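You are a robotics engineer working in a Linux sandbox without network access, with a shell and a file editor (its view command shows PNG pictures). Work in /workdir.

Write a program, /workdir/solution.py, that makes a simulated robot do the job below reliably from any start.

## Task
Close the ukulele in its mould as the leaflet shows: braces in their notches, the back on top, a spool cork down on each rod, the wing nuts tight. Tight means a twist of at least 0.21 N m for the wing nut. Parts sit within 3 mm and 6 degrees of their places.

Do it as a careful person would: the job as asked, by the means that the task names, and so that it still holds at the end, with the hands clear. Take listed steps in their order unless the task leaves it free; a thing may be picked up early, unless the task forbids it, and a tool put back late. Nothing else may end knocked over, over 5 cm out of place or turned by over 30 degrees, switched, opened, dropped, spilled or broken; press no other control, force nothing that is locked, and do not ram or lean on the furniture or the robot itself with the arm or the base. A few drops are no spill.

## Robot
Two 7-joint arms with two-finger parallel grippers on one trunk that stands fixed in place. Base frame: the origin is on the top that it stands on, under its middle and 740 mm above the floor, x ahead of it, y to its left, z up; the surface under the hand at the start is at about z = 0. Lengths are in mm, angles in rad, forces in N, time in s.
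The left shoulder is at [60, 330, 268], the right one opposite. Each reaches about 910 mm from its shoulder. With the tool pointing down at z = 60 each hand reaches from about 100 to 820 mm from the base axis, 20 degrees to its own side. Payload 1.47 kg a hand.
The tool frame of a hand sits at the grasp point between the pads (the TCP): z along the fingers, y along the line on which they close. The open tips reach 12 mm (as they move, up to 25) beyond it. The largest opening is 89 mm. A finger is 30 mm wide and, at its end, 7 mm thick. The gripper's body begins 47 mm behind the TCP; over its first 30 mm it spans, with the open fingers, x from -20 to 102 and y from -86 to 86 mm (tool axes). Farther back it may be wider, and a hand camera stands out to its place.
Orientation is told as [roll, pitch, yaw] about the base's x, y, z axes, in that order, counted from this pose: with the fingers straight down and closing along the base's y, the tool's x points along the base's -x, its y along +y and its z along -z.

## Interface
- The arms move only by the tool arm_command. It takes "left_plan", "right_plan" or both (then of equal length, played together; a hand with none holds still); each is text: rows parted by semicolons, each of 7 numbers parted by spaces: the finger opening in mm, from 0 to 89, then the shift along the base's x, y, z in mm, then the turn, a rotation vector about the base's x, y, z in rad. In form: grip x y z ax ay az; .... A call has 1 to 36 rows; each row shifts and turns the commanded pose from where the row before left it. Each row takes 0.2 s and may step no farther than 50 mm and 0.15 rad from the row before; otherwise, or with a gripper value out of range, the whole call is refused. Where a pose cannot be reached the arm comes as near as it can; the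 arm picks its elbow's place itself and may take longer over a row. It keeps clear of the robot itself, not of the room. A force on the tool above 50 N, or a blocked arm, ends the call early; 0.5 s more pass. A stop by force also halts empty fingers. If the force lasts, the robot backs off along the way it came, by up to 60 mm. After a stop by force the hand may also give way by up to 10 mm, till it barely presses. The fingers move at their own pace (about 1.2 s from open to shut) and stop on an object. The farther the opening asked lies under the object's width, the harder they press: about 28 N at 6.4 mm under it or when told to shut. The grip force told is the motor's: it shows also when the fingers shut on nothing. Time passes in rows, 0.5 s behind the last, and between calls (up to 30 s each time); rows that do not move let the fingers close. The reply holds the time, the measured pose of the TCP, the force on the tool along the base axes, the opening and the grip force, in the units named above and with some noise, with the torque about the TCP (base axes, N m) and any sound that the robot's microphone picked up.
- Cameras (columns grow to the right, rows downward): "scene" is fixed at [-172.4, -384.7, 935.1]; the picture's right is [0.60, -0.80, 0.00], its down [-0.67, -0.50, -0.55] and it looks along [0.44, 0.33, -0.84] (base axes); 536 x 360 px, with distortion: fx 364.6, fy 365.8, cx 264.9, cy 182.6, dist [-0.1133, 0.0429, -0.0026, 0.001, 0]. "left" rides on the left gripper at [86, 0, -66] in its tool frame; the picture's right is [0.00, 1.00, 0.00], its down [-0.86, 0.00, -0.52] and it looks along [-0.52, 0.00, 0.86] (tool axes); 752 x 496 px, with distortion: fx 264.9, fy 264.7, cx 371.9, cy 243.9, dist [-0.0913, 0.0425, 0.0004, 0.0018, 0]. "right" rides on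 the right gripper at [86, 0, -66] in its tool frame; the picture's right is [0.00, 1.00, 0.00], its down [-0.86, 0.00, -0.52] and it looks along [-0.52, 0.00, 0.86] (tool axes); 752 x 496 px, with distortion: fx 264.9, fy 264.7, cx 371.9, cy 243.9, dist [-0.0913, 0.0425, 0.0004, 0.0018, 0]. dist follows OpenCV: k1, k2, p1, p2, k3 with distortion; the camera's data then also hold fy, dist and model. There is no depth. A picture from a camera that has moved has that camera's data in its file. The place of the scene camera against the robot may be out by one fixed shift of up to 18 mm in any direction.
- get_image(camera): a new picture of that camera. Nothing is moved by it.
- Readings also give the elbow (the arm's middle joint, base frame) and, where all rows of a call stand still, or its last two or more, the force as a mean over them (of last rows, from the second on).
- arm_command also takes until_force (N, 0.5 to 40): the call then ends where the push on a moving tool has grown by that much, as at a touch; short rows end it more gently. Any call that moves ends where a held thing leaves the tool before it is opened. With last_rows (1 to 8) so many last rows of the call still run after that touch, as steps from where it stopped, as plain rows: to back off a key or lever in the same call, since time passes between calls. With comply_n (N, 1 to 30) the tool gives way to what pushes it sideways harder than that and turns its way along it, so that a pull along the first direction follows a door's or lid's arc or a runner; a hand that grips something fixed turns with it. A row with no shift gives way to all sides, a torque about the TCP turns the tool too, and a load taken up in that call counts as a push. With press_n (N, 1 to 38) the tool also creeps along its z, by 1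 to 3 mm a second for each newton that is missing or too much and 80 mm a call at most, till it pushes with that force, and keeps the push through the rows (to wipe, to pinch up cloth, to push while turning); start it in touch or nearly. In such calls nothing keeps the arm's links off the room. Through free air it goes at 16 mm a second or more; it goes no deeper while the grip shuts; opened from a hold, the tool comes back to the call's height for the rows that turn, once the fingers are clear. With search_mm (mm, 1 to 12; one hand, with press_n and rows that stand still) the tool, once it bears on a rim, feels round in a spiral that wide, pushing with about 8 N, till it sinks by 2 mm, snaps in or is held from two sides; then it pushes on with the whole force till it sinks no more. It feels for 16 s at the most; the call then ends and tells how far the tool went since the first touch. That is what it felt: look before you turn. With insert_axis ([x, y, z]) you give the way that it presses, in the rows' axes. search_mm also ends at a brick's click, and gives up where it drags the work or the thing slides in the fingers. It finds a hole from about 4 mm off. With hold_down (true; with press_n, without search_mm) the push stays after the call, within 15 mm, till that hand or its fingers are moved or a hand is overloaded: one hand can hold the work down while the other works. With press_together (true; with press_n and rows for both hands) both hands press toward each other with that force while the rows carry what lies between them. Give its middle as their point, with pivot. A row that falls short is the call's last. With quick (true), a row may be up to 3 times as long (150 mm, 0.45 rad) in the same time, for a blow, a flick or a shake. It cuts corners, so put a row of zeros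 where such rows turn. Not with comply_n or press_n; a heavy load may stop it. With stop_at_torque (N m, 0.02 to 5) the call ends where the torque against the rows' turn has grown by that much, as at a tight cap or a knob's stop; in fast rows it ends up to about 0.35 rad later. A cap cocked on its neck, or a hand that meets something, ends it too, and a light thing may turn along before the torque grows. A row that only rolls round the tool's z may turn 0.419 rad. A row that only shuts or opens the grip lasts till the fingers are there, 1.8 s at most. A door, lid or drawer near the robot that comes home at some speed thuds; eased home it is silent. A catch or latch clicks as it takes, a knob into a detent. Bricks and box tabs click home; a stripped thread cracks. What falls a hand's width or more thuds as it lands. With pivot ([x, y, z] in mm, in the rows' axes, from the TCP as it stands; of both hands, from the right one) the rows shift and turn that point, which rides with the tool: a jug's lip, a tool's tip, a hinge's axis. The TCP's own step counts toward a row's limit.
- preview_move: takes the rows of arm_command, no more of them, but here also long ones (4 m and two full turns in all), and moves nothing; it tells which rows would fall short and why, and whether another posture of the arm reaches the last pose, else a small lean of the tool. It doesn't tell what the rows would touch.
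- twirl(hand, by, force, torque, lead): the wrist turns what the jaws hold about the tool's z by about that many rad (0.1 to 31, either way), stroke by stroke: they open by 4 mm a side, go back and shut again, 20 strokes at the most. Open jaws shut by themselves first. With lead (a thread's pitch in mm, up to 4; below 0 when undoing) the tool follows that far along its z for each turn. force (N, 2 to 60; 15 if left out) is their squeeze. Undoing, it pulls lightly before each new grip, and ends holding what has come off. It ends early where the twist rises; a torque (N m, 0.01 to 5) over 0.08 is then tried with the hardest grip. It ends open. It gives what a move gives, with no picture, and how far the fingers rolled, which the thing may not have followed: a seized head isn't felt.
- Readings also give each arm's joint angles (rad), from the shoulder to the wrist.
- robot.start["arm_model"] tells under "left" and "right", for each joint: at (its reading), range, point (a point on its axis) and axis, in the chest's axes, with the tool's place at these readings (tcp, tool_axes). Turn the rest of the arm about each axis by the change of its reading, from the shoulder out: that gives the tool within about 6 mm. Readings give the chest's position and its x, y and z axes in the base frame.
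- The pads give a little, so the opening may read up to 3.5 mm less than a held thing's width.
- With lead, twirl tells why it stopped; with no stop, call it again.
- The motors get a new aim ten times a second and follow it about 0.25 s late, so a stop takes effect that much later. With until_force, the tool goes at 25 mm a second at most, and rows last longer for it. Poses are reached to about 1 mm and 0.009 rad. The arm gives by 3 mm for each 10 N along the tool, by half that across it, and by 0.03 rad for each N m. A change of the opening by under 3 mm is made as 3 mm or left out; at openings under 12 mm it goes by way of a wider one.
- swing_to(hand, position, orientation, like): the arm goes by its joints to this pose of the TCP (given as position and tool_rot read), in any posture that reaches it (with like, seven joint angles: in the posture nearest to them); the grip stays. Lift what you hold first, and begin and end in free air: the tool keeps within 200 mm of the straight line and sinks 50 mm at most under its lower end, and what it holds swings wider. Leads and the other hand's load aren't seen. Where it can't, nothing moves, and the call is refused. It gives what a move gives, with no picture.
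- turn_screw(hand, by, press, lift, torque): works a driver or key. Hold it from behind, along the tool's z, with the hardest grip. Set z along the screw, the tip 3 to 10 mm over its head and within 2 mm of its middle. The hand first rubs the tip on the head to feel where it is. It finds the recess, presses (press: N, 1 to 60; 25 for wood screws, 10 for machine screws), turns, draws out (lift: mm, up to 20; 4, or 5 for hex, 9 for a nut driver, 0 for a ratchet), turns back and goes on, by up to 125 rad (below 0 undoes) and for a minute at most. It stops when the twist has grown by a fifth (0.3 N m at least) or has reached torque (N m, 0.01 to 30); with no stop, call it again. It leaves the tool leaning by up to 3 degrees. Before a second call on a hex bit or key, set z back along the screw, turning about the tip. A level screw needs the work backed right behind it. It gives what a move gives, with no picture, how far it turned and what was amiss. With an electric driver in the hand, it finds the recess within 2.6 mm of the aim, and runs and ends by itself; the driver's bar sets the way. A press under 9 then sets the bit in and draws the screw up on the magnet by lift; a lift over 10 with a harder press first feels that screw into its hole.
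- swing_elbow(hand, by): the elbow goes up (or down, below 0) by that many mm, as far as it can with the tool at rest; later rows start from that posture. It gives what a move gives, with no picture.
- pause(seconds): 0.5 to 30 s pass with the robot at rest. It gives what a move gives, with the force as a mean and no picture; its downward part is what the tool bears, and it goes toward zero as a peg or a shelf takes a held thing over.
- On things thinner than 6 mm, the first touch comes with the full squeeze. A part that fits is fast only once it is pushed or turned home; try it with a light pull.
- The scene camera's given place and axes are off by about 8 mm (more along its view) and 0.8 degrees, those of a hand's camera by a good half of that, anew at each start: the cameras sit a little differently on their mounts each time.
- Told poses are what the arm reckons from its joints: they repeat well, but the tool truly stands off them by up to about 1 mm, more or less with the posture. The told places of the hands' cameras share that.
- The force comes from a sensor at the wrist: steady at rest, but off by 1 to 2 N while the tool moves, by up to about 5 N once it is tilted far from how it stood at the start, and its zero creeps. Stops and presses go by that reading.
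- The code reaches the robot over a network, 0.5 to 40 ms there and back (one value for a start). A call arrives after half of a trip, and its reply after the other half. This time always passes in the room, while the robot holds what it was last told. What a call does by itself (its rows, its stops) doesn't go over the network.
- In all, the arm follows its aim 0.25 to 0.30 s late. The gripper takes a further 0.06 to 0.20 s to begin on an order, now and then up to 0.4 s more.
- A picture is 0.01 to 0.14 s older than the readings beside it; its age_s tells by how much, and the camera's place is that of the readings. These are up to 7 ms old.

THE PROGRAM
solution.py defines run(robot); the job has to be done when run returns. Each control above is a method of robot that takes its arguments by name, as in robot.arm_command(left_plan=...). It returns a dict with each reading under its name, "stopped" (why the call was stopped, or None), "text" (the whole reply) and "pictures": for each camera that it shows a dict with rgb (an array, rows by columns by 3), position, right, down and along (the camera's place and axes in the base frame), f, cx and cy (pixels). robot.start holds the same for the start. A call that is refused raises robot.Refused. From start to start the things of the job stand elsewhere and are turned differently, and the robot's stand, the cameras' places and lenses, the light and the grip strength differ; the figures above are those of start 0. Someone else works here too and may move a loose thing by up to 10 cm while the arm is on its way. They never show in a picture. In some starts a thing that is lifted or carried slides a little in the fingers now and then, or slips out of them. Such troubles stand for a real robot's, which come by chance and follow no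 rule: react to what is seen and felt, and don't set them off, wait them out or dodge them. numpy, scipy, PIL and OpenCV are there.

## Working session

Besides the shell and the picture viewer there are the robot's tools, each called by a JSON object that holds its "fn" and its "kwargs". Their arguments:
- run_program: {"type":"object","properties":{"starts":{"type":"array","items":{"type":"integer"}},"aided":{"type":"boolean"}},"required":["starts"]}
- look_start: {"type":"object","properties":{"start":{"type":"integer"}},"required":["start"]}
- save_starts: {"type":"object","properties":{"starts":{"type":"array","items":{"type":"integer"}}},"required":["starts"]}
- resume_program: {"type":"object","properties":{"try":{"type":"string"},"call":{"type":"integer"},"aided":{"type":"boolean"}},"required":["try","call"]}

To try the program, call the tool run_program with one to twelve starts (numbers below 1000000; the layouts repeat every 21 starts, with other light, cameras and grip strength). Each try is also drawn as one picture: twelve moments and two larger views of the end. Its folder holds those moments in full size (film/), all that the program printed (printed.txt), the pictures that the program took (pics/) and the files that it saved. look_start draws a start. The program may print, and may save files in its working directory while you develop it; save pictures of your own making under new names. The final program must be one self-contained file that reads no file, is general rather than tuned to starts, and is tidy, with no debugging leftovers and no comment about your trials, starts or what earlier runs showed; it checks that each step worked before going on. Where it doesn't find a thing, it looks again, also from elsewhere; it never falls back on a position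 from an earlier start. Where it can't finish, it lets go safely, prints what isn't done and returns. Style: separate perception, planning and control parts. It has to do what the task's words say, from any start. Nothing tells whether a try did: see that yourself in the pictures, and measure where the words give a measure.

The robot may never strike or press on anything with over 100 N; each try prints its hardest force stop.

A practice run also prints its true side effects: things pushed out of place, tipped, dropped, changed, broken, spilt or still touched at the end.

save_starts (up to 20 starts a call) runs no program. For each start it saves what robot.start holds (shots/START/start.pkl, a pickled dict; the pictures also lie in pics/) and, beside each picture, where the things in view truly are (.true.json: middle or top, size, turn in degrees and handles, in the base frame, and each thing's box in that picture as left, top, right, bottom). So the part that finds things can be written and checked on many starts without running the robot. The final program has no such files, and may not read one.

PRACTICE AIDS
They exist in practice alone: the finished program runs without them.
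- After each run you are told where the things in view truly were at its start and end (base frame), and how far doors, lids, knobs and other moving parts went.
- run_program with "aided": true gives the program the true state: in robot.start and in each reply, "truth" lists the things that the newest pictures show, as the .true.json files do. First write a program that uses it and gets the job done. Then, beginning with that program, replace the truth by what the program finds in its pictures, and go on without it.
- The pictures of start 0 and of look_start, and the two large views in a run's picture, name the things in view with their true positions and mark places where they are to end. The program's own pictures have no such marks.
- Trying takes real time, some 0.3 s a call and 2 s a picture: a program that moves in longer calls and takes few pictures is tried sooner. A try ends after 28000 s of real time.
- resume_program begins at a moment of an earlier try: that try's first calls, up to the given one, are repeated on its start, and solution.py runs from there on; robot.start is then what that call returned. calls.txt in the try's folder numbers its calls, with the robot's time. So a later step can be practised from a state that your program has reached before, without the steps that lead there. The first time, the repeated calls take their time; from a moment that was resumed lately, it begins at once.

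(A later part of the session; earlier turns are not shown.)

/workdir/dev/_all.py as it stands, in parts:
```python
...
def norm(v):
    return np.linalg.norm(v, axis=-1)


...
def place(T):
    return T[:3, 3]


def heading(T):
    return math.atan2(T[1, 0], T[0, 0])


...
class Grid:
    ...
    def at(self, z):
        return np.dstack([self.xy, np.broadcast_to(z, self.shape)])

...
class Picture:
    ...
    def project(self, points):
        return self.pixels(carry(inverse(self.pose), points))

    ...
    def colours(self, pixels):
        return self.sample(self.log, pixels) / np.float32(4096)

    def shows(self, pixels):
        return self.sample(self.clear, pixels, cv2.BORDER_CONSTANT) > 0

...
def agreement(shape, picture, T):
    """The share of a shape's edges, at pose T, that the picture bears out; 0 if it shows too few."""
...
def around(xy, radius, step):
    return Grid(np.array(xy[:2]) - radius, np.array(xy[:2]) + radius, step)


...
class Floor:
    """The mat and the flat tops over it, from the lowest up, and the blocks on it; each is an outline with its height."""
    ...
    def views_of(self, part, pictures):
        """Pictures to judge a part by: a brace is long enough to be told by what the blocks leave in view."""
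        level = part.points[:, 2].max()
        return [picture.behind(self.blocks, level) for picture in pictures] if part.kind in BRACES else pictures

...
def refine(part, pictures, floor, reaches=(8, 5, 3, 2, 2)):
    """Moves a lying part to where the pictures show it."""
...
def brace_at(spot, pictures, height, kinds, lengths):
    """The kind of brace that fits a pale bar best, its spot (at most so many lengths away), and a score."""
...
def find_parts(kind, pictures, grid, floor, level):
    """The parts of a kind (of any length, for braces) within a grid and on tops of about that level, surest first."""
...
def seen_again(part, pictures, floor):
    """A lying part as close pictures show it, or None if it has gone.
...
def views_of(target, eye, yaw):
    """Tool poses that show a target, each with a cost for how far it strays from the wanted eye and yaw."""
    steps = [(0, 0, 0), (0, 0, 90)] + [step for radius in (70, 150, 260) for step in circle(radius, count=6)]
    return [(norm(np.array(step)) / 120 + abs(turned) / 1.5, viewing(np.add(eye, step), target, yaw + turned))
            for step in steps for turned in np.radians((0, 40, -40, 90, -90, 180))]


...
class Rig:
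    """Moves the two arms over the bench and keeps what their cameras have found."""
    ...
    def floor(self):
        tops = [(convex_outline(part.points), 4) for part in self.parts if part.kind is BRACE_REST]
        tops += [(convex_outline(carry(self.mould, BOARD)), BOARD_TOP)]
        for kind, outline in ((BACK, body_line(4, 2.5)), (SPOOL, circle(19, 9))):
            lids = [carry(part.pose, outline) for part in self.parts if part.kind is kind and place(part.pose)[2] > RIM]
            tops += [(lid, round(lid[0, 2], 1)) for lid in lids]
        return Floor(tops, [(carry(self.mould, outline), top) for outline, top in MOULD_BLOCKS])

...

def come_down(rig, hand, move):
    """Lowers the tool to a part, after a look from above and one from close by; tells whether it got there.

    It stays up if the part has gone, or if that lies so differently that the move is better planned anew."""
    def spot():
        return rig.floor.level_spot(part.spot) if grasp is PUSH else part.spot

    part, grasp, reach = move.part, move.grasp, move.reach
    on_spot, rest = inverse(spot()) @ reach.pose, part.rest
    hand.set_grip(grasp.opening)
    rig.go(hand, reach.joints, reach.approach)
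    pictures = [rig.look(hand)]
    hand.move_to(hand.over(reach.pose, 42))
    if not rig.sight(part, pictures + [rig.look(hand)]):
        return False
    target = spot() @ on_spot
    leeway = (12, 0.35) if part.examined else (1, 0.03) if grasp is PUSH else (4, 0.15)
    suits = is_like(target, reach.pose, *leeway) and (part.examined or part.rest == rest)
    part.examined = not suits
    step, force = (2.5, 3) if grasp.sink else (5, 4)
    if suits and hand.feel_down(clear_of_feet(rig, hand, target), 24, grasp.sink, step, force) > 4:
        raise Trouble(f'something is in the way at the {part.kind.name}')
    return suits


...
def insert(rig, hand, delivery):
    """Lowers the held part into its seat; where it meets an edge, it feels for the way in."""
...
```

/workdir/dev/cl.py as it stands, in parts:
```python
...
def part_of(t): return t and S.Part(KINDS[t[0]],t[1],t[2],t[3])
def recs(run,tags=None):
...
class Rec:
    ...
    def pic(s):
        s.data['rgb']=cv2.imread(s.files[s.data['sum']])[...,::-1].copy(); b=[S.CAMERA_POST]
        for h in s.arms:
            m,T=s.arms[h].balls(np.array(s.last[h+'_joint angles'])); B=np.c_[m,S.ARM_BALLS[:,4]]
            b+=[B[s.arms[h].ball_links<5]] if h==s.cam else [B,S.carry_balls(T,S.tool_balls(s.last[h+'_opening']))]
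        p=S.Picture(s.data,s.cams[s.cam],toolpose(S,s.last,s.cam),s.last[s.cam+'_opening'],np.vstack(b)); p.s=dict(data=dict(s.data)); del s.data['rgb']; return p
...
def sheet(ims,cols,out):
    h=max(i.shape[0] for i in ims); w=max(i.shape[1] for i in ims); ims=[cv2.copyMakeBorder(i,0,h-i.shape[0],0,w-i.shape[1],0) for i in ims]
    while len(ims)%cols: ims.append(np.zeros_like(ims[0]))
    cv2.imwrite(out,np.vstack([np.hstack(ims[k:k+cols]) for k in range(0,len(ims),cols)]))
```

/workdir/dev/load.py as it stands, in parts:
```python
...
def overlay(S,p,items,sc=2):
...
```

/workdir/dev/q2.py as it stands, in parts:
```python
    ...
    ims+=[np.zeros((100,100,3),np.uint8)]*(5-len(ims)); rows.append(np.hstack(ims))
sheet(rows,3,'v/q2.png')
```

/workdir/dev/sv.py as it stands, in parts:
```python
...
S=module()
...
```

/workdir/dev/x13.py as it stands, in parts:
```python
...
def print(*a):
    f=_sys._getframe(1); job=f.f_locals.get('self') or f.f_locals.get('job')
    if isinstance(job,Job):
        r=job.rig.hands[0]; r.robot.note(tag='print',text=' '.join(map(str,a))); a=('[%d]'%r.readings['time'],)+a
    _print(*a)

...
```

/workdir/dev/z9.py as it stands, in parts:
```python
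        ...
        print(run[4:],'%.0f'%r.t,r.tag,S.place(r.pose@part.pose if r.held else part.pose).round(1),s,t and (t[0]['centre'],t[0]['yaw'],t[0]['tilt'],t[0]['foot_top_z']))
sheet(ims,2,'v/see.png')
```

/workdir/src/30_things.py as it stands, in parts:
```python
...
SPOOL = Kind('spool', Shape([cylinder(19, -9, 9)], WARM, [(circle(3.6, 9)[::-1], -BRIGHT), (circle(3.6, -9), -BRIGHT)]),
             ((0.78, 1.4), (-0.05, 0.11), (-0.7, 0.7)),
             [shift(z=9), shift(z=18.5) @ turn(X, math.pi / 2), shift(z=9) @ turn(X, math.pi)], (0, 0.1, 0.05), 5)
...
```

{"fn": "run_program", "kwargs": {"starts": [169,190,160,157,188,174], "aided": true}}

```text
start 169: the program ran to its end; ended at 369 s after 195 calls; force stops 0; side effects: none; picture: runs/035_start169/film.png
truly, at the start (base frame, mm): middle brace middle [110.0, 109.0, 7.0], turned 23.0 degrees; short brace middle [163.0, 69.0, 7.0], turned 1.0 degrees; long brace middle [240.0, 24.0, 9.0], turned 179.0 degrees; ukulele back middle [405.0, 278.0, 13.0], turned 171.0 degrees; clamp spool middle [49.0, -186.0, 9.0], turned 135.0 degrees; clamp spool middle [206.0, -261.0, 9.0], turned -95.0 degrees; clamp spool middle [541.0, -328.0, 9.0], turned -19.0 degrees; clamp spool middle [127.0, -244.0, 9.0], turned -2.0 degrees; clamp spool middle [365.0, -160.0, 9.0], turned 11.0 degrees; wing nut middle [298.0, -254.0, 7.0], turned -57.0 degrees; wing nut middle [443.0, -133.0, 7.0], turned 117.0 degrees; wing nut middle [403.0, -229.0, 7.0], turned -162.0 degrees; wing nut middle [285.0, -138.0, 7.0], turned 132.0 degrees; wing nut middle [458.0, -208.0, 7.0], turned -123.0 degrees; rectifier valve middle [418.0, -339.0, 57.0], turned -90.0 degrees; power valve middle [333.0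, -339.0, 49.0], turned -90.0 degrees
truly, at the end (base frame, mm): middle brace middle [110.0, 109.0, 7.0], turned 23.0 degrees; short brace middle [163.0, 69.0, 7.0], turned 1.0 degrees; long brace middle [240.0, 24.0, 9.0], turned 179.0 degrees; ukulele back middle [405.0, 278.0, 13.0], turned 171.0 degrees; clamp spool middle [49.0, -186.0, 9.0], turned 135.0 degrees; clamp spool middle [206.0, -261.0, 9.0], turned -95.0 degrees; clamp spool middle [541.0, -328.0, 9.0], turned -19.0 degrees; clamp spool middle [127.0, -244.0, 9.0], turned -2.0 degrees; clamp spool middle [365.0, -160.0, 9.0], turned 11.0 degrees; wing nut middle [298.0, -254.0, 7.0], turned -57.0 degrees; wing nut middle [443.0, -133.0, 7.0], turned 117.0 degrees; wing nut middle [403.0, -229.0, 7.0], turned -162.0 degrees; wing nut middle [285.0, -138.0, 7.0], turned 132.0 degrees; wing nut middle [458.0, -208.0, 7.0], turned -123.0 degrees; rectifier valve middle [418.0, -339.0, 57.0], turned -90.0 degrees; small valve middle [418.0, -393.0, 43.0], turned -90.0 degrees
[226] Trying again: no other long brace is to be seen
[294] Trying again: no other long brace is to be seen
[363] Trying again: no other long brace is to be seen
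[368] Giving up: no long brace gets into its place
[368] Not in place: long brace, spool, spool, spool
real s 552 cpu 61

start 190: the program ran to its end; ended at 498 s after 293 calls; force stops 0; side effects: none; picture: runs/035_start190/film.png
truly, at the start (base frame, mm): middle brace middle [111.0, 109.0, 7.0], turned 23.0 degrees; short brace middle [163.0, 69.0, 7.0], turned 1.0 degrees; long brace middle [240.0, 24.0, 9.0], turned 179.0 degrees; ukulele back middle [405.0, 277.0, 13.0], turned 171.0 degrees; clamp spool middle [49.0, -186.0, 9.0], turned 135.0 degrees; clamp spool middle [206.0, -261.0, 9.0], turned -95.0 degrees; clamp spool middle [540.0, -328.0, 9.0], turned -19.0 degrees; clamp spool middle [126.0, -244.0, 9.0], turned -2.0 degrees; clamp spool middle [365.0, -160.0, 9.0], turned 11.0 degrees; wing nut middle [298.0, -254.0, 7.0], turned -57.0 degrees; wing nut middle [443.0, -133.0, 7.0], turned 117.0 degrees; wing nut middle [403.0, -229.0, 7.0], turned -162.0 degrees; wing nut middle [285.0, -138.0, 7.0], turned 132.0 degrees; wing nut middle [458.0, -208.0, 7.0], turned -123.0 degrees; power valve middle [333.0, -339.0, 49.0], turned -90.0 degrees; rectifier valve middle [418.0, -339.0, 57.0], turned -90.0 degrees
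truly, at the end (base frame, mm): middle brace middle [111.0, 109.0, 7.0], turned 23.0 degrees; short brace middle [163.0, 69.0, 7.0], turned 1.0 degrees; long brace middle [358.0, -20.0, 63.0], turned 90.0 degrees; ukulele back middle [405.0, 277.0, 13.0], turned 171.0 degrees; clamp spool middle [49.0, -186.0, 9.0], turned 135.0 degrees; clamp spool middle [430.0, 118.0, 82.0], turned 104.0 degrees; clamp spool middle [448.0, -15.0, 82.0], turned -98.0 degrees; clamp spool middle [126.0, -244.0, 9.0], turned -2.0 degrees; clamp spool middle [285.0, 118.0, 82.0], turned -25.0 degrees; wing nut middle [298.0, -254.0, 7.0], turned -57.0 degrees; wing nut middle [443.0, -133.0, 7.0], turned 117.0 degrees; wing nut middle [403.0, -229.0, 7.0], turned -162.0 degrees; wing nut middle [285.0, -138.0, 7.0], turned 132.0 degrees; wing nut middle [458.0, -208.0, 7.0], turned -123.0 degrees; rectifier valve middle [418.0, -339.0, 57.0], turned -90.0 degrees; small valve middle [418.0, -393.0, 43.0], turned -90.0 degrees
[463] Trying again: no other spool is to be seen
[498] The ukulele is closed and clamped.
real s 708 cpu 56

start 160: the program ran to its end; ended at 415 s after 234 calls; force stops 0; side effects: none; picture: runs/035_start160/film.png
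truly, at the start (base frame, mm): middle brace middle [98.0, 210.0, 7.0], turned 90.0 degrees; short brace middle [104.0, 113.0, 7.0], turned 155.0 degrees; long brace middle [184.0, -19.0, 10.0], turned -159.0 degrees; ukulele back middle [362.0, 304.0, 13.0], turned -179.0 degrees; clamp spool middle [451.0, -159.0, 9.0], turned -168.0 degrees; clamp spool middle [115.0, -79.0, 9.0], turned -113.0 degrees; clamp spool middle [174.0, -250.0, 9.0], turned -114.0 degrees; clamp spool middle [265.0, -218.0, 9.0], turned -137.0 degrees; clamp spool middle [349.0, -198.0, 9.0], turned 137.0 degrees; wing nut middle [427.0, -222.0, 7.0], turned -134.0 degrees; wing nut middle [100.0, 13.0, 7.0], turned -3.0 degrees; wing nut middle [569.0, -216.0, 7.0], turned 2.0 degrees; wing nut middle [517.0, -234.0, 7.0], turned 29.0 degrees; wing nut middle [404.0, -274.0, 7.0], turned -90.0 degrees; rectifier valve middle [418.0, -339.0, 57.0], turned -90.0 degrees; power valve middle [333.0, -339.0, 49.0], turned -90.0 degrees
truly, at the end (base frame, mm): middle brace middle [98.0, 210.0, 7.0], turned 90.0 degrees; short brace middle [104.0, 113.0, 7.0], turned 155.0 degrees; long brace middle [186.0, -19.0, 11.0], turned -158.0 degrees; ukulele back middle [362.0, 304.0, 13.0], turned -179.0 degrees; clamp spool middle [451.0, -159.0, 9.0], turned -168.0 degrees; clamp spool middle [430.0, 118.0, 82.0], turned 60.0 degrees; clamp spool middle [174.0, -250.0, 9.0], turned -114.0 degrees; clamp spool middle [449.0, -15.0, 82.0], turned -60.0 degrees; clamp spool middle [286.0, 118.0, 82.0], turned -163.0 degrees; wing nut middle [427.0, -222.0, 7.0], turned -134.0 degrees; wing nut middle [100.0, 13.0, 7.0], turned -3.0 degrees; wing nut middle [569.0, -216.0, 7.0], turned 2.0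 degrees; wing nut middle [517.0, -234.0, 7.0], turned 29.0 degrees; wing nut middle [404.0, -274.0, 7.0], turned -90.0 degrees; pointer knob middle [226.0, -609.0, 8.0], turned -80.0 degrees
[415] The ukulele is closed and clamped.
real s 617 cpu 48

start 157: the program ran to its end; ended at 325 s after 184 calls; force stops 0; side effects: none; picture: runs/035_start157/film.png
truly, at the start (base frame, mm): middle brace middle [103.0, 186.0, 7.0], turned 138.0 degrees; short brace middle [182.0, 395.0, 7.0], turned -26.0 degrees; long brace middle [121.0, 53.0, 7.0], turned -154.0 degrees; ukulele back middle [375.0, 421.0, 13.0], turned 175.0 degrees; clamp spool middle [54.0, -159.0, 9.0], turned -42.0 degrees; clamp spool middle [65.0, -88.0, 9.0], turned 59.0 degrees; clamp spool middle [341.0, -115.0, 9.0], turned 157.0 degrees; clamp spool middle [427.0, -69.0, 9.0], turned -43.0 degrees; clamp spool middle [679.0, -132.0, 9.0], turned 132.0 degrees; wing nut middle [276.0, -108.0, 7.0], turned 43.0 degrees; wing nut middle [271.0, -62.0, 7.0], turned 1.0 degrees; wing nut middle [167.0, -147.0, 7.0], turned 46.0 degrees; wing nut middle [420.0, -146.0, 7.0], turned 167.0 degrees; wing nut middle [339.0, -33.0, 7.0], turned 130.0 degrees; rectifier valve middle [418.0, -239.0, 57.0], turned -90.0 degrees; power valve middle [333.0, -239.0, 49.0], turned -90.0 degrees
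truly, at the end (base frame, mm): middle brace middle [103.0, 186.0, 7.0], turned 138.0 degrees; short brace middle [182.0, 395.0, 7.0], turned -26.0 degrees; long brace middle [121.0, 53.0, 7.0], turned -154.0 degrees; ukulele back middle [375.0, 421.0, 13.0], turned 175.0 degrees; clamp spool middle [54.0, -159.0, 9.0], turned -42.0 degrees; clamp spool middle [65.0, -88.0, 9.0], turned 59.0 degrees; clamp spool middle [285.0, 219.0, 82.0], turned 42.0 degrees; clamp spool middle [430.0, 218.0, 82.0], turned 66.0 degrees; clamp spool middle [448.0, 85.0, 82.0], turned -92.0 degrees; wing nut middle [276.0, -108.0, 7.0], turned 43.0 degrees; wing nut middle [271.0, -62.0, 7.0], turned 1.0 degrees; wing nut middle [167.0, -147.0, 7.0], turned 46.0 degrees; wing nut middle [420.0, -146.0, 7.0], turned 167.0 degrees; wing nut middle [339.0, -33.0, 7.0], turned 130.0 degrees; rectifier valve middle [418.0, -239.0, 57.0], turned -90.0 degrees; small valve middle [418.0, -293.0, 43.0], turned -90.0 degrees
[325] The ukulele is closed and clamped.
real s 519 cpu 45

start 188: the program ran to its end; ended at 424 s after 235 calls; force stops 0; side effects: none; picture: runs/035_start188/film.png
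truly, at the start (base frame, mm): middle brace middle [213.0, -94.0, 10.0], turned 39.0 degrees; short brace middle [129.0, 245.0, 7.0], turned 26.0 degrees; long brace middle [105.0, 30.0, 7.0], turned 32.0 degrees; ukulele back middle [362.0, 292.0, 13.0], turned -172.0 degrees; clamp spool middle [234.0, -220.0, 9.0], turned 177.0 degrees; clamp spool middle [593.0, -270.0, 9.0], turned 12.0 degrees; clamp spool middle [459.0, -161.0, 9.0], turned 41.0 degrees; clamp spool middle [541.0, -351.0, 9.0], turned -30.0 degrees; clamp spool middle [528.0, -224.0, 9.0], turned 171.0 degrees; wing nut middle [120.0, -112.0, 7.0], turned 98.0 degrees; wing nut middle [368.0, -248.0, 7.0], turned -70.0 degrees; wing nut middle [38.0, -99.0, 7.0], turned -32.0 degrees; wing nut middle [140.0, -230.0, 7.0], turned 105.0 degrees; wing nut middle [484.0, 1.0, 7.0], turned 79.0 degrees; rectifier valve middle [418.0, -339.0, 57.0], turned -90.0 degrees; power valve middle [333.0, -339.0, 49.0], turned -90.0 degrees
truly, at the end (base frame, mm): middle brace middle [213.0, -94.0, 10.0], turned 39.0 degrees; short brace middle [129.0, 245.0, 7.0], turned 26.0 degrees; long brace middle [105.0, 30.0, 7.0], turned 32.0 degrees; ukulele back middle [362.0, 292.0, 13.0], turned -172.0 degrees; clamp spool middle [234.0, -220.0, 9.0], turned 177.0 degrees; clamp spool middle [448.0, -15.0, 82.0], turned 156.0 degrees; clamp spool middle [459.0, -161.0, 9.0], turned 41.0 degrees; clamp spool middle [286.0, 117.0, 82.0], turned 30.0 degrees; clamp spool middle [430.0, 118.0, 82.0], turned -168.0 degrees; wing nut middle [120.0, -112.0, 7.0], turned 98.0 degrees; wing nut middle [368.0, -248.0, 7.0], turned -70.0 degrees; wing nut middle [38.0, -99.0, 7.0], turned -32.0 degrees; wing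 nut middle [140.0, -230.0, 7.0], turned 105.0 degrees; wing nut middle [484.0, 1.0, 7.0], turned 79.0 degrees; rectifier valve middle [418.0, -339.0, 57.0], turned -90.0 degrees; small valve middle [418.0, -393.0, 43.0], turned -90.0 degrees
[424] The ukulele is closed and clamped.
real s 635 cpu 49

start 174: the program ran to its end; ended at 401 s after 233 calls; force stops 0; side effects: none; picture: runs/035_start174/film.png
truly, at the start (base frame, mm): middle brace middle [260.0, -182.0, 7.0], turned 154.0 degrees; short brace middle [194.0, 328.0, 7.0], turned 11.0 degrees; long brace middle [196.0, 55.0, 11.0], turned -38.0 degrees; ukulele back middle [375.0, 310.0, 13.0], turned -179.0 degrees; clamp spool middle [83.0, 22.0, 9.0], turned 89.0 degrees; clamp spool middle [83.0, -206.0, 9.0], turned -112.0 degrees; clamp spool middle [408.0, -244.0, 9.0], turned -60.0 degrees; clamp spool middle [417.0, -166.0, 9.0], turned 73.0 degrees; clamp spool middle [556.0, -313.0, 9.0], turned -19.0 degrees; wing nut middle [548.0, -236.0, 7.0], turned 80.0 degrees; wing nut middle [169.0, -326.0, 7.0], turned -98.0 degrees; wing nut middle [491.0, 122.0, 7.0], turned -154.0 degrees; wing nut middle [242.0, -270.0, 7.0], turned 45.0 degrees; wing nut middle [199.0, -198.0, 7.0], turned -86.0 degrees; rectifier valve middle [418.0, -339.0, 57.0], turned -90.0 degrees; power valve middle [333.0, -339.0, 49.0], turned -90.0 degrees
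truly, at the end (base frame, mm): middle brace middle [260.0, -182.0, 7.0], turned 154.0 degrees; short brace middle [194.0, 328.0, 7.0], turned 11.0 degrees; long brace middle [196.0, 55.0, 11.0], turned -38.0 degrees; ukulele back middle [375.0, 310.0, 13.0], turned -179.0 degrees; clamp spool middle [448.0, -15.0, 82.0], turned 84.0 degrees; clamp spool middle [83.0, -206.0, 9.0], turned -112.0 degrees; clamp spool middle [286.0, 118.0, 82.0], turned -108.0 degrees; clamp spool middle [417.0, -166.0, 9.0], turned 73.0 degrees; clamp spool middle [431.0, 118.0, 82.0], turned -120.0 degrees; wing nut middle [548.0, -236.0, 7.0], turned 80.0 degrees; wing nut middle [169.0, -326.0, 7.0], turned -98.0 degrees; wing nut middle [491.0, 122.0, 7.0], turned -154.0 degrees; wing nut middle [242.0, -270.0, 7.0], turned 45.0 degrees; wing nut middle [199.0, -198.0, 7.0], turned -86.0 degrees; rectifier valve middle [418.0, -339.0, 57.0], turned -90.0 degrees; small valve middle [418.0, -393.0, 43.0], turned -90.0 degrees
[400] The ukulele is closed and clamped.
real s 578 cpu 46
```

```bash
cd /workdir; export OMP_NUM_THREADS=1 OPENBLAS_NUM_THREADS=1; for s in 169 190 174; do python3 dev/lg.py 035_start$s; done; for k in 0 1 2; do python3 dev/p5.py 035_start169 $k; done; cat > dev/q6.py <<'E'
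import sys; sys.path.insert(0,'dev')
from cl import *
rows=[]
for s in (190,160,157,188,174):
    R=[r for r in recs(f'035_start{s}',['come_down']) if r.part and r.part.kind.name=='spool']; ims=[]
    for r in [r for r in R if r.part.rest==0][:6]+[r for r in R if r.part.rest==2][:2]+[r for r in R if r.part.rest==1][1:2]:
        p=r.pic(); u,v=p.project(S.place(r.part.pose)[None])[0]
        im=cv2.resize(cv2.copyMakeBorder(p.rgb,50,50,50,50,0)[int(v):int(v)+100,int(u):int(u)+100][...,::-1],None,fx=1.7,fy=1.7,interpolation=cv2.INTER_CUBIC); cv2.putText(im,'%d r%d'%(s,r.part.rest),(2,12),0,.45,(0,255,255),1); ims.append(im)
    rows.append(np.hstack(ims))
sheet(rows,1,'v/q2.png')
E
python3 dev/q6.py
```

```text
112 snap0 long brace0 [240  24] r c14.7 push
146 snap1 long brace0 [241  24] r c14.7 push
227   !! Trying again: no other long brace is to be seen
294   !! Trying again: no other long brace is to be seen
364   !! Trying again: no other long brace is to be seen
369   !! Giving up: no long brace gets into its place
369   !! Not in place: long brace, spool, spool, spool
120 snap0 long brace0 [240  24] r c14.8 push
171 snap1 long brace0 [241 216] r c1.7 seat
193 snap2 spool2 [ 365 -160] r c12.7 carry
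218 snap3 spool1 [ 118 -110] l c7.0 stand
232 snap4 spool1 [ 123 -111] l c6.9 stand
255 snap5 spool0 [618 260] l c0.9 seat
265 snap6 spool0 [622 257] l c0.8 seat
290 snap7 spool2 [ 205 -261] l c13.3 carry
310 snap8 spool1 [ 338 -200] l c7.1 stand
333 snap9 spool0 [108 -70] l c1.5 seat
342 snap10 spool0 [102 -67] l c1.5 seat
463   !! Trying again: no other spool is to be seen
463 snap12 spool0 [ 541 -328] r c2.3 seat
498   !! The ukulele is closed and clamped.
121 snap0 spool2 [ 408 -245] r c13.4 carry
170 snap1 spool1 [138 -51] l c7.3 stand
207 snap2 spool0 [ 338 -221] l c1.0 seat
215 snap3 spool0 [ 345 -225] l c1.0 seat
237 snap4 spool2 [ 557 -313] r c13.4 carry
259 snap5 spool1 [ 308 -191] l c7.5 stand
271 snap6 spool1 [ 310 -185] l c7.3 stand
288 snap7 spool0 [108 -81] l c1.5 seat
293 snap8 spool0 [104 -81] l c1.8 seat
317 snap9 spool2 [83 21] l c14.7 carry
340 snap10 spool1 [ 338 -221] r c6.5 stand
350 snap11 spool1 [ 337 -227] r c6.7 stand
369 snap12 spool0 [ 588 -311] r c1.1 seat
401   !! The ukulele is closed and clamped.
[('short brace', array([161.2,  68.8,   5.5]), 0, np.float64(91.6)), ('middle brace', array([110.3, 108.9,   7.1]), 0, np.float64(112.5)), ('long brace', array([239.7,  23.9,   6.1]), 0, np.float64(89.6)), ('brace rest', array([215.9,  63.3,   0. ]), 0, np.float64(93.7))]
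short brace [161.  69.] r0 R cost 1.3 (0.8,0.5) pitch -0 op 24 hov 90/90 q5 0.0/0.0 -> seat 0
[('short brace', array([161.2,  68.8,   5.5]), 0, np.float64(91.6)), ('middle brace', array([110.3, 108.9,   7.1]), 0, np.float64(112.5)), ('long brace', array([240.8,  24.3,   7.2]), 0, np.float64(89.6)), ('brace rest', array([215.9,  63.3,   0. ]), 0, np.float64(93.7))]
short brace [161.  69.] r0 R cost 1.3 (0.8,0.5) pitch -0 op 24 hov 90/90 q5 0.0/0.0 -> seat 0
[('short brace', array([161.2,  68.8,   5.5]), 0, np.float64(91.6)), ('middle brace', array([110.3, 108.9,   7.1]), 0, np.float64(112.5)), ('long brace', array([242.1,  25.5,   3.7]), 1, np.float64(89.4)), ('brace rest', array([215.9,  63.3,   0. ]), 0, np.float64(93.7))]
short brace [161.  69.] r0 R cost 1.3 (0.8,0.5) pitch -0 op 24 hov 90/90 q5 0.0/0.0 -> seat 0
```

View /workdir/v/q2.png

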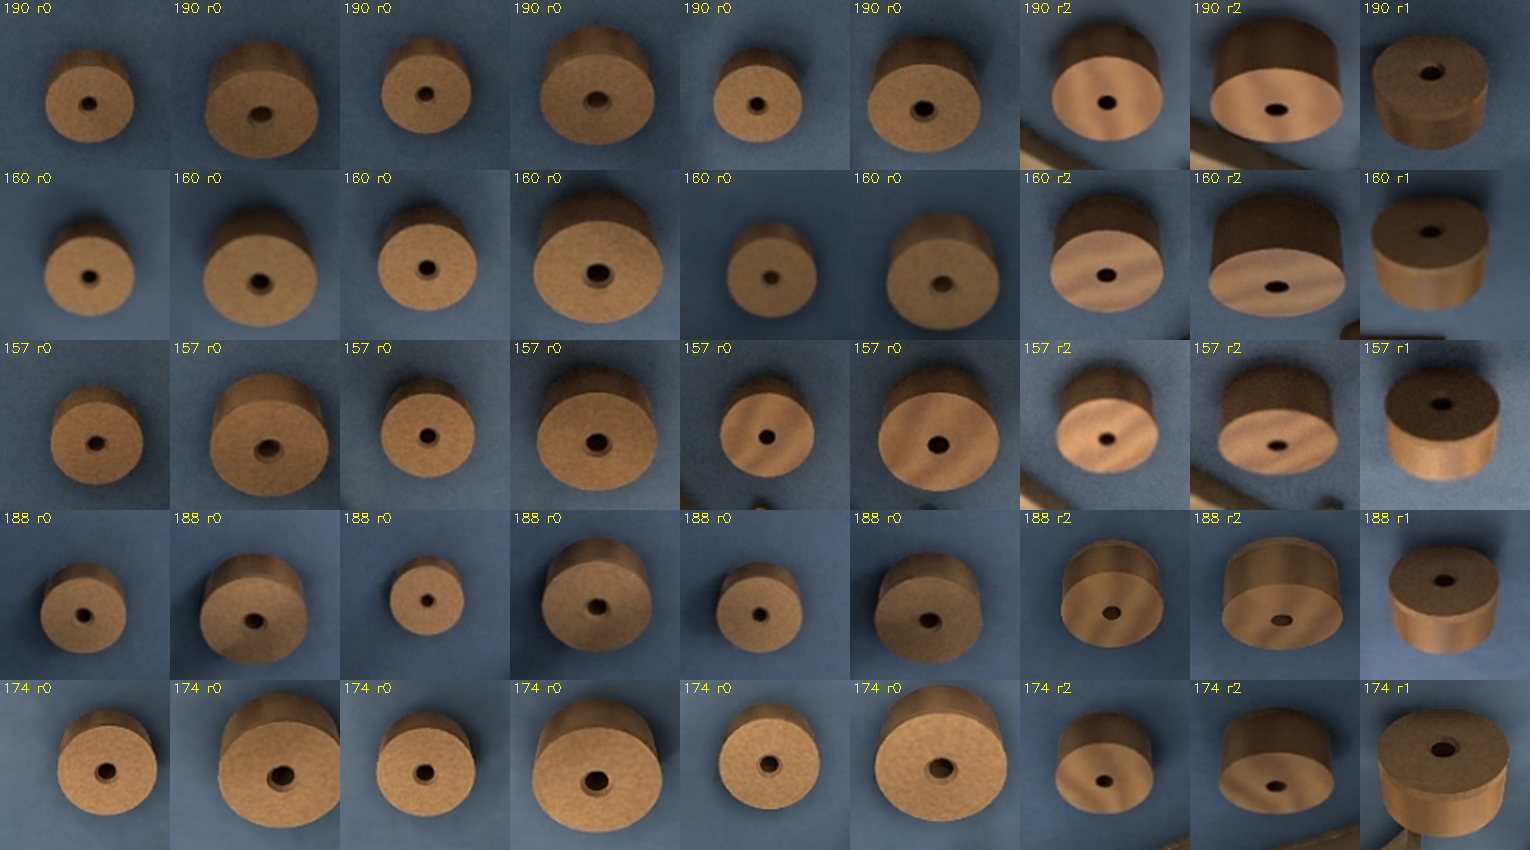

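```bash
cd /workdir; python3 dev/lg.py 035_start169 112 180 | cut -c1-140; python3 dev/lg.py 035_start190 120 172 | cut -c1-140 | tail -8; python3 dev/lg.py 035_start190 340 375 | cut -c1-140
```

```text
139.4 r arm 1 g0 d[0. 0. 0.] a0.00  -> [272.4  39.6 207. ] y3.14 o0.0 F[ 0.7 -0.3  0.4] Tz0.02 
140.6 r swi  -> [226.3 -62.9 123.6] y3.13 o0.0 F[0.3 0.  0.1] Tz0.00 
   look come_down 64
141.6 r arm 2 g0 d[  0.    0.2 -47.7] a0.00  -> [225.7 -62.1  75.8] y3.13 o0.0 F[0.3 0.2 0.3] Tz0.01 
   look come_down 66
143.3 r arm 1 g42 d[0. 0. 0.] a0.00  -> [225.6 -62.1  76. ] y3.13 o41.8 F[0.2 0.4 0.4] Tz0.00 
145.6 r arm 5 g42 d[-0.5  0.2 44.9] a-0.00 until=15 -> [225.9 -62.5 121. ] y3.13 o41.8 F[ 0.2  0.3 -0.1] Tz0.00 
146 snap1 long brace0 [241  24] r c14.7 push
148.7 r arm 1 g0 d[0. 0. 0.] a0.00  -> [225.9 -62.5 121. ] y3.13 o0.0 F[ 0.3  0.4 -0.1] Tz-0.01 
149.4 r swi  -> [227.7 -62.3 123.4] y3.13 o0.0 F[0.2 0.3 0.1] Tz0.00 
   look come_down 71
150.4 r arm 2 g0 d[  0.    0.2 -47.7] a0.00  -> [227.6 -62.1  76.1] y3.13 o0.0 F[0.4 0.3 0.1] Tz0.01 
   look come_down 73
152.1 r arm 1 g42 d[0. 0. 0.] a0.00  -> [227.5 -62.3  75.9] y3.13 o41.8 F[0.3 0.3 0.1] Tz0.00 
154.4 r arm 5 g42 d[ 0.3 -0.3 44.8] a-0.00 until=15 -> [227.  -62.4 121.1] y3.13 o41.8 F[ 0.3  0.2 -0.1] Tz-0.01 
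155.6 r swi  -> [175.3 -19.6 231.4] y-2.80 o41.8 F[ 0.4 -0.4  0. ] Tz0.03 
   look view 77
159.6 r swi  -> [284.2 -91.1 220.4] y-1.21 o41.8 F[ 0.2 -0.2 -0.5] Tz0.01 
   look view 79
163.8 r swi  -> [191.9 -28.8 232. ] y-2.22 o41.8 F[ 0.7 -0.5  0. ] Tz0.04 
   look view 81
167.5 r swi  -> [340.3 -49.4 220. ] y-0.66 o41.8 F[ 0.2  0.4 -0.5] Tz0.03 
   look view 83
173.9 r swi  -> [ 112.6 -192.3  263.2] y2.53 o41.8 F[0.3 0.9 0.2] Tz-0.03 
   look view 85
176.3 r swi  -> [ 459.4 -227.9  263.6] y0.90 o41.8 F[0.1 0.8 0.2] Tz0.01 
   look view 87
178.1 r swi  -> [ 597.5 -227.4  358.1] y0.88 o41.8 F[0.5 0.9 0. ] Tz-0.01 
   look view 89
179.8 r swi  -> [502.5  -3.5 267.5] y1.52 o41.8 F[1.2 0.5 0.6] Tz-0.05 
   look view 91
152.3 r arm 9 g0 d[ -0.1   0.4 -42. ] a-0.00 until=4 -> [226.9 -62.7  34.4] y3.13 o0.0 F[ 0.1 -0.5 -0.1] Tz0.00 
159.7 r arm 34 g0 d[  0.5 100.    0. ] a0.00 until=6 -> [226.6  35.9  34. ] y3.13 o0.0 F[ 0.2 -0.5 -0.3] Tz0.01 
167.0 r arm 34 g0 d[  0.5 100.    0. ] a0.00 until=6 -> [227.  134.4  34.3] y3.13 o0.0 F[ 0.3 -0.7 -0.1] Tz-0.01 
167.8 r arm 1 g0 d[-0. -2.  0.] a0.00  -> [226.9 132.7  34.2] y3.13 o0.0 F[ 0.3 -0.5  0. ] Tz-0.01 
169.1 r arm 4 g0 d[ 0.  0. 90.] a0.00  -> [226.3 132.8 125. ] y3.13 o0.0 F[ 0.3 -0.6 -0.3] Tz0.01 
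170.6 r arm 1 g42 d[0. 0. 0.] a0.00  -> [226.3 133.  124.8] y3.13 o41.4 F[ 0.1 -0.6 -0.2] Tz0.01 
171 snap1 long brace0 [241 216] r c1.7 seat
172.0 r arm 1 g24 d[0. 0. 0.] a0.00  -> [226.3 133.  124.8] y3.13 o23.7 F[ 0.2 -0.6 -0.2] Tz0.01 
342.3 l arm 5 g55 d[-0.3  0.5 44.1] a0.00 until=15 -> [107.2 -69.8 113.7] y-2.88 o55.1 F[-0.2 -0.3 -0.1] Tz-0.01 
342 snap10 spool0 [102 -67] l c1.5 seat
343.6 l swi  -> [101.  -66.7 119.1] y-2.83 o55.1 F[ 0.7 -0.2 -0.7] Tz-0.01 
   look come_down 192
344.6 l arm 2 g55 d[  0.   -0.  -48.4] a0.00  -> [101.  -67.2  70.8] y-2.83 o55.1 F[ 0.2 -0.2 -0.3] Tz0.00 
   look come_down 194
347.1 l arm 9 g55 d[ -0.6   0.3 -42.3] a-0.11 until=4 -> [101.2 -67.2  28.6] y-2.93 o55.1 F[ 0.5 -0.2 -0.3] Tz-0.01 
348.4 l arm 1 g0 d[0. 0. 0.] a0.00  -> [101.3 -67.   28.5] y-2.93 o37.7 F[ 0.4 -0.3  0. ] Tz-0.01 
349.8 l arm 4 g0 d[ 0.  0. 90.] a0.00  -> [101.1 -66.7 118.9] y-2.93 o37.7 F[ 0.2  0.  -0.4] Tz-0.01 
   look pick 198
351.4 l swi  -> [251.6 -73.3 176.6] y2.96 o37.7 F[ 0.  -0.3 -0.5] Tz0.01 
353.2 l swi  -> [430.2 118.8 193.1] y2.62 o37.7 F[ 0.3 -0.3 -0.3] Tz-0.01 
354.1 l arm 2 g0 d[  0.7  -0.5 -41.8] a0.00  -> [430.7 118.1 151.7] y2.62 o37.7 F[ 0.4 -0.3  0.3] Tz-0.01 
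   look come_over_seat 202
357.2 l arm 22 g0 d[ -0.6   0.4 -53.9] a0.00 until=3.5 -> [429.1 118.  126. ] y2.62 o37.7 F[-0.3 -0.1  0.5] Tz-0.01  the force on the tool c
360.4 l arm 3 g0 d[0. 0. 0.] a0.00 press=9 searc=5 inser=[0, 0, -1] -> [429.2 118.5 100.8] y2.62 o37.4 F[-0.1  0.   0.7] Tz-0.01  it sank an
361.6 l arm 1 g55 d[0. 0. 0.] a0.00  -> [429.2 118.5 100.7] y2.62 o54.4 F[ 0.2 -0.2  0.1] Tz0.00 
363.0 l arm 4 g55 d[ 0.  0. 90.] a0.00  -> [429.1 118.6 191.2] y2.62 o54.4 F[ 0.2 -0.3  0.1] Tz-0.01 
367.0 r swi  -> [  64.  -722.8  405.7] y0.20 o55.1 F[ 0.  -0.3 -0.3] Tz-0.01 
369.0 r swi  -> [ 486.6 -454.6  311.6] y0.65 o55.1 F[0. 0. 0.] Tz0.00 
371.1 r swi  -> [ 540.9 -295.8  248.5] y0.61 o55.1 F[ 0.  -0.2 -0.4] Tz-0.01 
372.2 r swi  -> [ 534.1 -263.1  281.7] y0.70 o55.1 F[ 0.1 -0.3 -0.4] Tz-0.01 
374.2 r swi  -> [ 540.7 -294.2  247.9] y0.61 o55.1 F[ 0.2 -0.4 -0.4] Tz0.00 
```

```bash
cd /workdir; export OMP_NUM_THREADS=1 OPENBLAS_NUM_THREADS=1; cat > dev/q7.py <<'E'
import sys; sys.path.insert(0,'dev')
from cl import *
def floor_of(snap):
    class R: pass
    r=R(); r.parts=[part_of(p) for p in snap['parts']]; r.mould=snap['mould']; return S.Rig.floor.fget(r)
R=[r for r in recs('035_start169',['come_down','view']) if r.snap and r.t<170]; fl=floor_of(R[0].snap); ims=[]
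def show(g): return 'r%d b%.2f %s y%.1f'%(g.rest,g.belief,S.place(g.pose).round(1),np.degrees(S.heading(g.spot)))
for a,b in zip(R[:4:2],R[1:4:2]):
    P=[a.pic(),b.pic()]; g=S.refine(S.refine(S.replace(a.part),P[:1],fl),P,fl); print(show(g),[round(S.agreement(g.kind.shape,p,g.pose),2) for p in fl.views_of(g,P)])
    spot=S.brace_at(g.spot,P,13,[g.kind],.8)[1]; o=S.refine(S.replace(a.part,pose=spot@g.kind.rests[0]),P,fl); print('  other',show(o),[round(S.agreement(g.kind.shape,p,o.pose),2) for p in fl.views_of(o,P)])
    s=S.seen_again(a.part,P,fl); print('  ->',s and show(s))
part=R[0].part; P=[r.pic() for r in R[4:8]]
for n in (2,3,4):
    print(n,[show(p) for p in S.find_parts(part.kind,P[:n],S.around((240,24),280,2),fl,0) if p.kind is part.kind])
    for i in (0,1):
        g=S.refine(S.replace(part,pose=part.spot@part.kind.rests[i],rest=i),P[:n],fl); print('   ',show(g),[round(S.agreement(g.kind.shape,p,g.pose),2) for p in fl.views_of(g,P[:n])])
g=S.refine(S.replace(part),P,fl)
for p in [R[2].pic(),R[3].pic()]+P:
    q=fl.views_of(g,[p])[0]; im=overlay(S,q,[(g.kind.shape,g.pose)],3); u,v=(p.project(S.place(g.pose)[None])[0]*3).astype(int); ims.append(cv2.copyMakeBorder(im,230,230,260,260,0)[v:v+460,u:u+520])
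sheet(ims,3,'v/see.png')
E
python3 dev/q7.py
cat > dev/q8.py <<'E'
"""rectified top faces of spools -> v/faces.pkl"""
import sys; sys.path.insert(0,'dev')
from cl import *
out=[]
for d in sorted(glob.glob('runs/03[0145]_start*')+glob.glob('runs/02[89]_start*')):
    if len(glob.glob(d+'/pics/*'))>400: continue
    R=[r for r in recs(d[5:],['come_down']) if r.part and r.part.kind.name=='spool' and r.part.rest!=1]
    for a,b in zip(R[::2],R[1::2]):
        P=[a.pic(),b.pic()]; part=S.replace(a.part,pose=a.part.spot@S.SPOOL.rests[0],rest=0); g=S.refine(S.refine(part,P[:1],S.Floor()),P,S.Floor())
        if g.belief<.35: continue
        tr=[t for t in (b.truth or []) if 'spool' in t['name'] and S.norm(np.subtract(t['centre'],S.place(g.pose)))<8]
        if not tr: continue
        grid=S.around(S.place(g.pose),20,.5).at(18)
        out.append((d[5:],a.t,tr[0]['tilt']>150,[(p.colours(p.project(grid)),p.shows(p.project(grid)),S.place(p.pose)-S.place(g.pose)) for p in P]))
pickle.dump(out,open('v/faces.pkl','wb')); print(len(out),sum(o[2] for o in out))
E
timeout 500 python3 dev/q8.py
```

```text
r0 b0.34 [237.8  24.5   6. ] y89.8 [0.25, 0.29]
  other r0 b0.85 [240.8  24.3   7.2] y89.6 [0.69, 0.66]
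  -> r0 b0.85 [240.8  24.3   7.2] y89.6
r0 b0.32 [237.7  24.    8.8] y90.0 [0.39, 0.25]
  other r0 b0.32 [237.7  24.    8.8] y90.0 [0.39, 0.24]
  -> None
2 ['r1 b0.71 [242.1  25.5   3.7] y89.4']
    r0 b0.64 [240.1  24.2   6.3] y89.6 [0.42, 0.71]
    r1 b0.72 [242.1  25.5   3.7] y89.4 [0.74, 0.75]
3 ['r1 b0.74 [242.   25.4   3.7] y89.3']
    r0 b0.62 [240.   24.2   6.4] y89.6 [0.54, 0.8, 0.57]
    r1 b0.77 [241.9  25.3   3.7] y89.3 [0.79, 0.79, 0.78]
4 ['r0 b0.72 [239.6  24.4   6.6] y89.7']
    r0 b0.68 [239.3  24.1   6.3] y89.6 [0.49, 0.7, 0.56, 0.87]
    r1 b0.74 [242.   25.4   3.6] y89.2 [0.78, 0.77, 0.78, 0.73]
253 24
```

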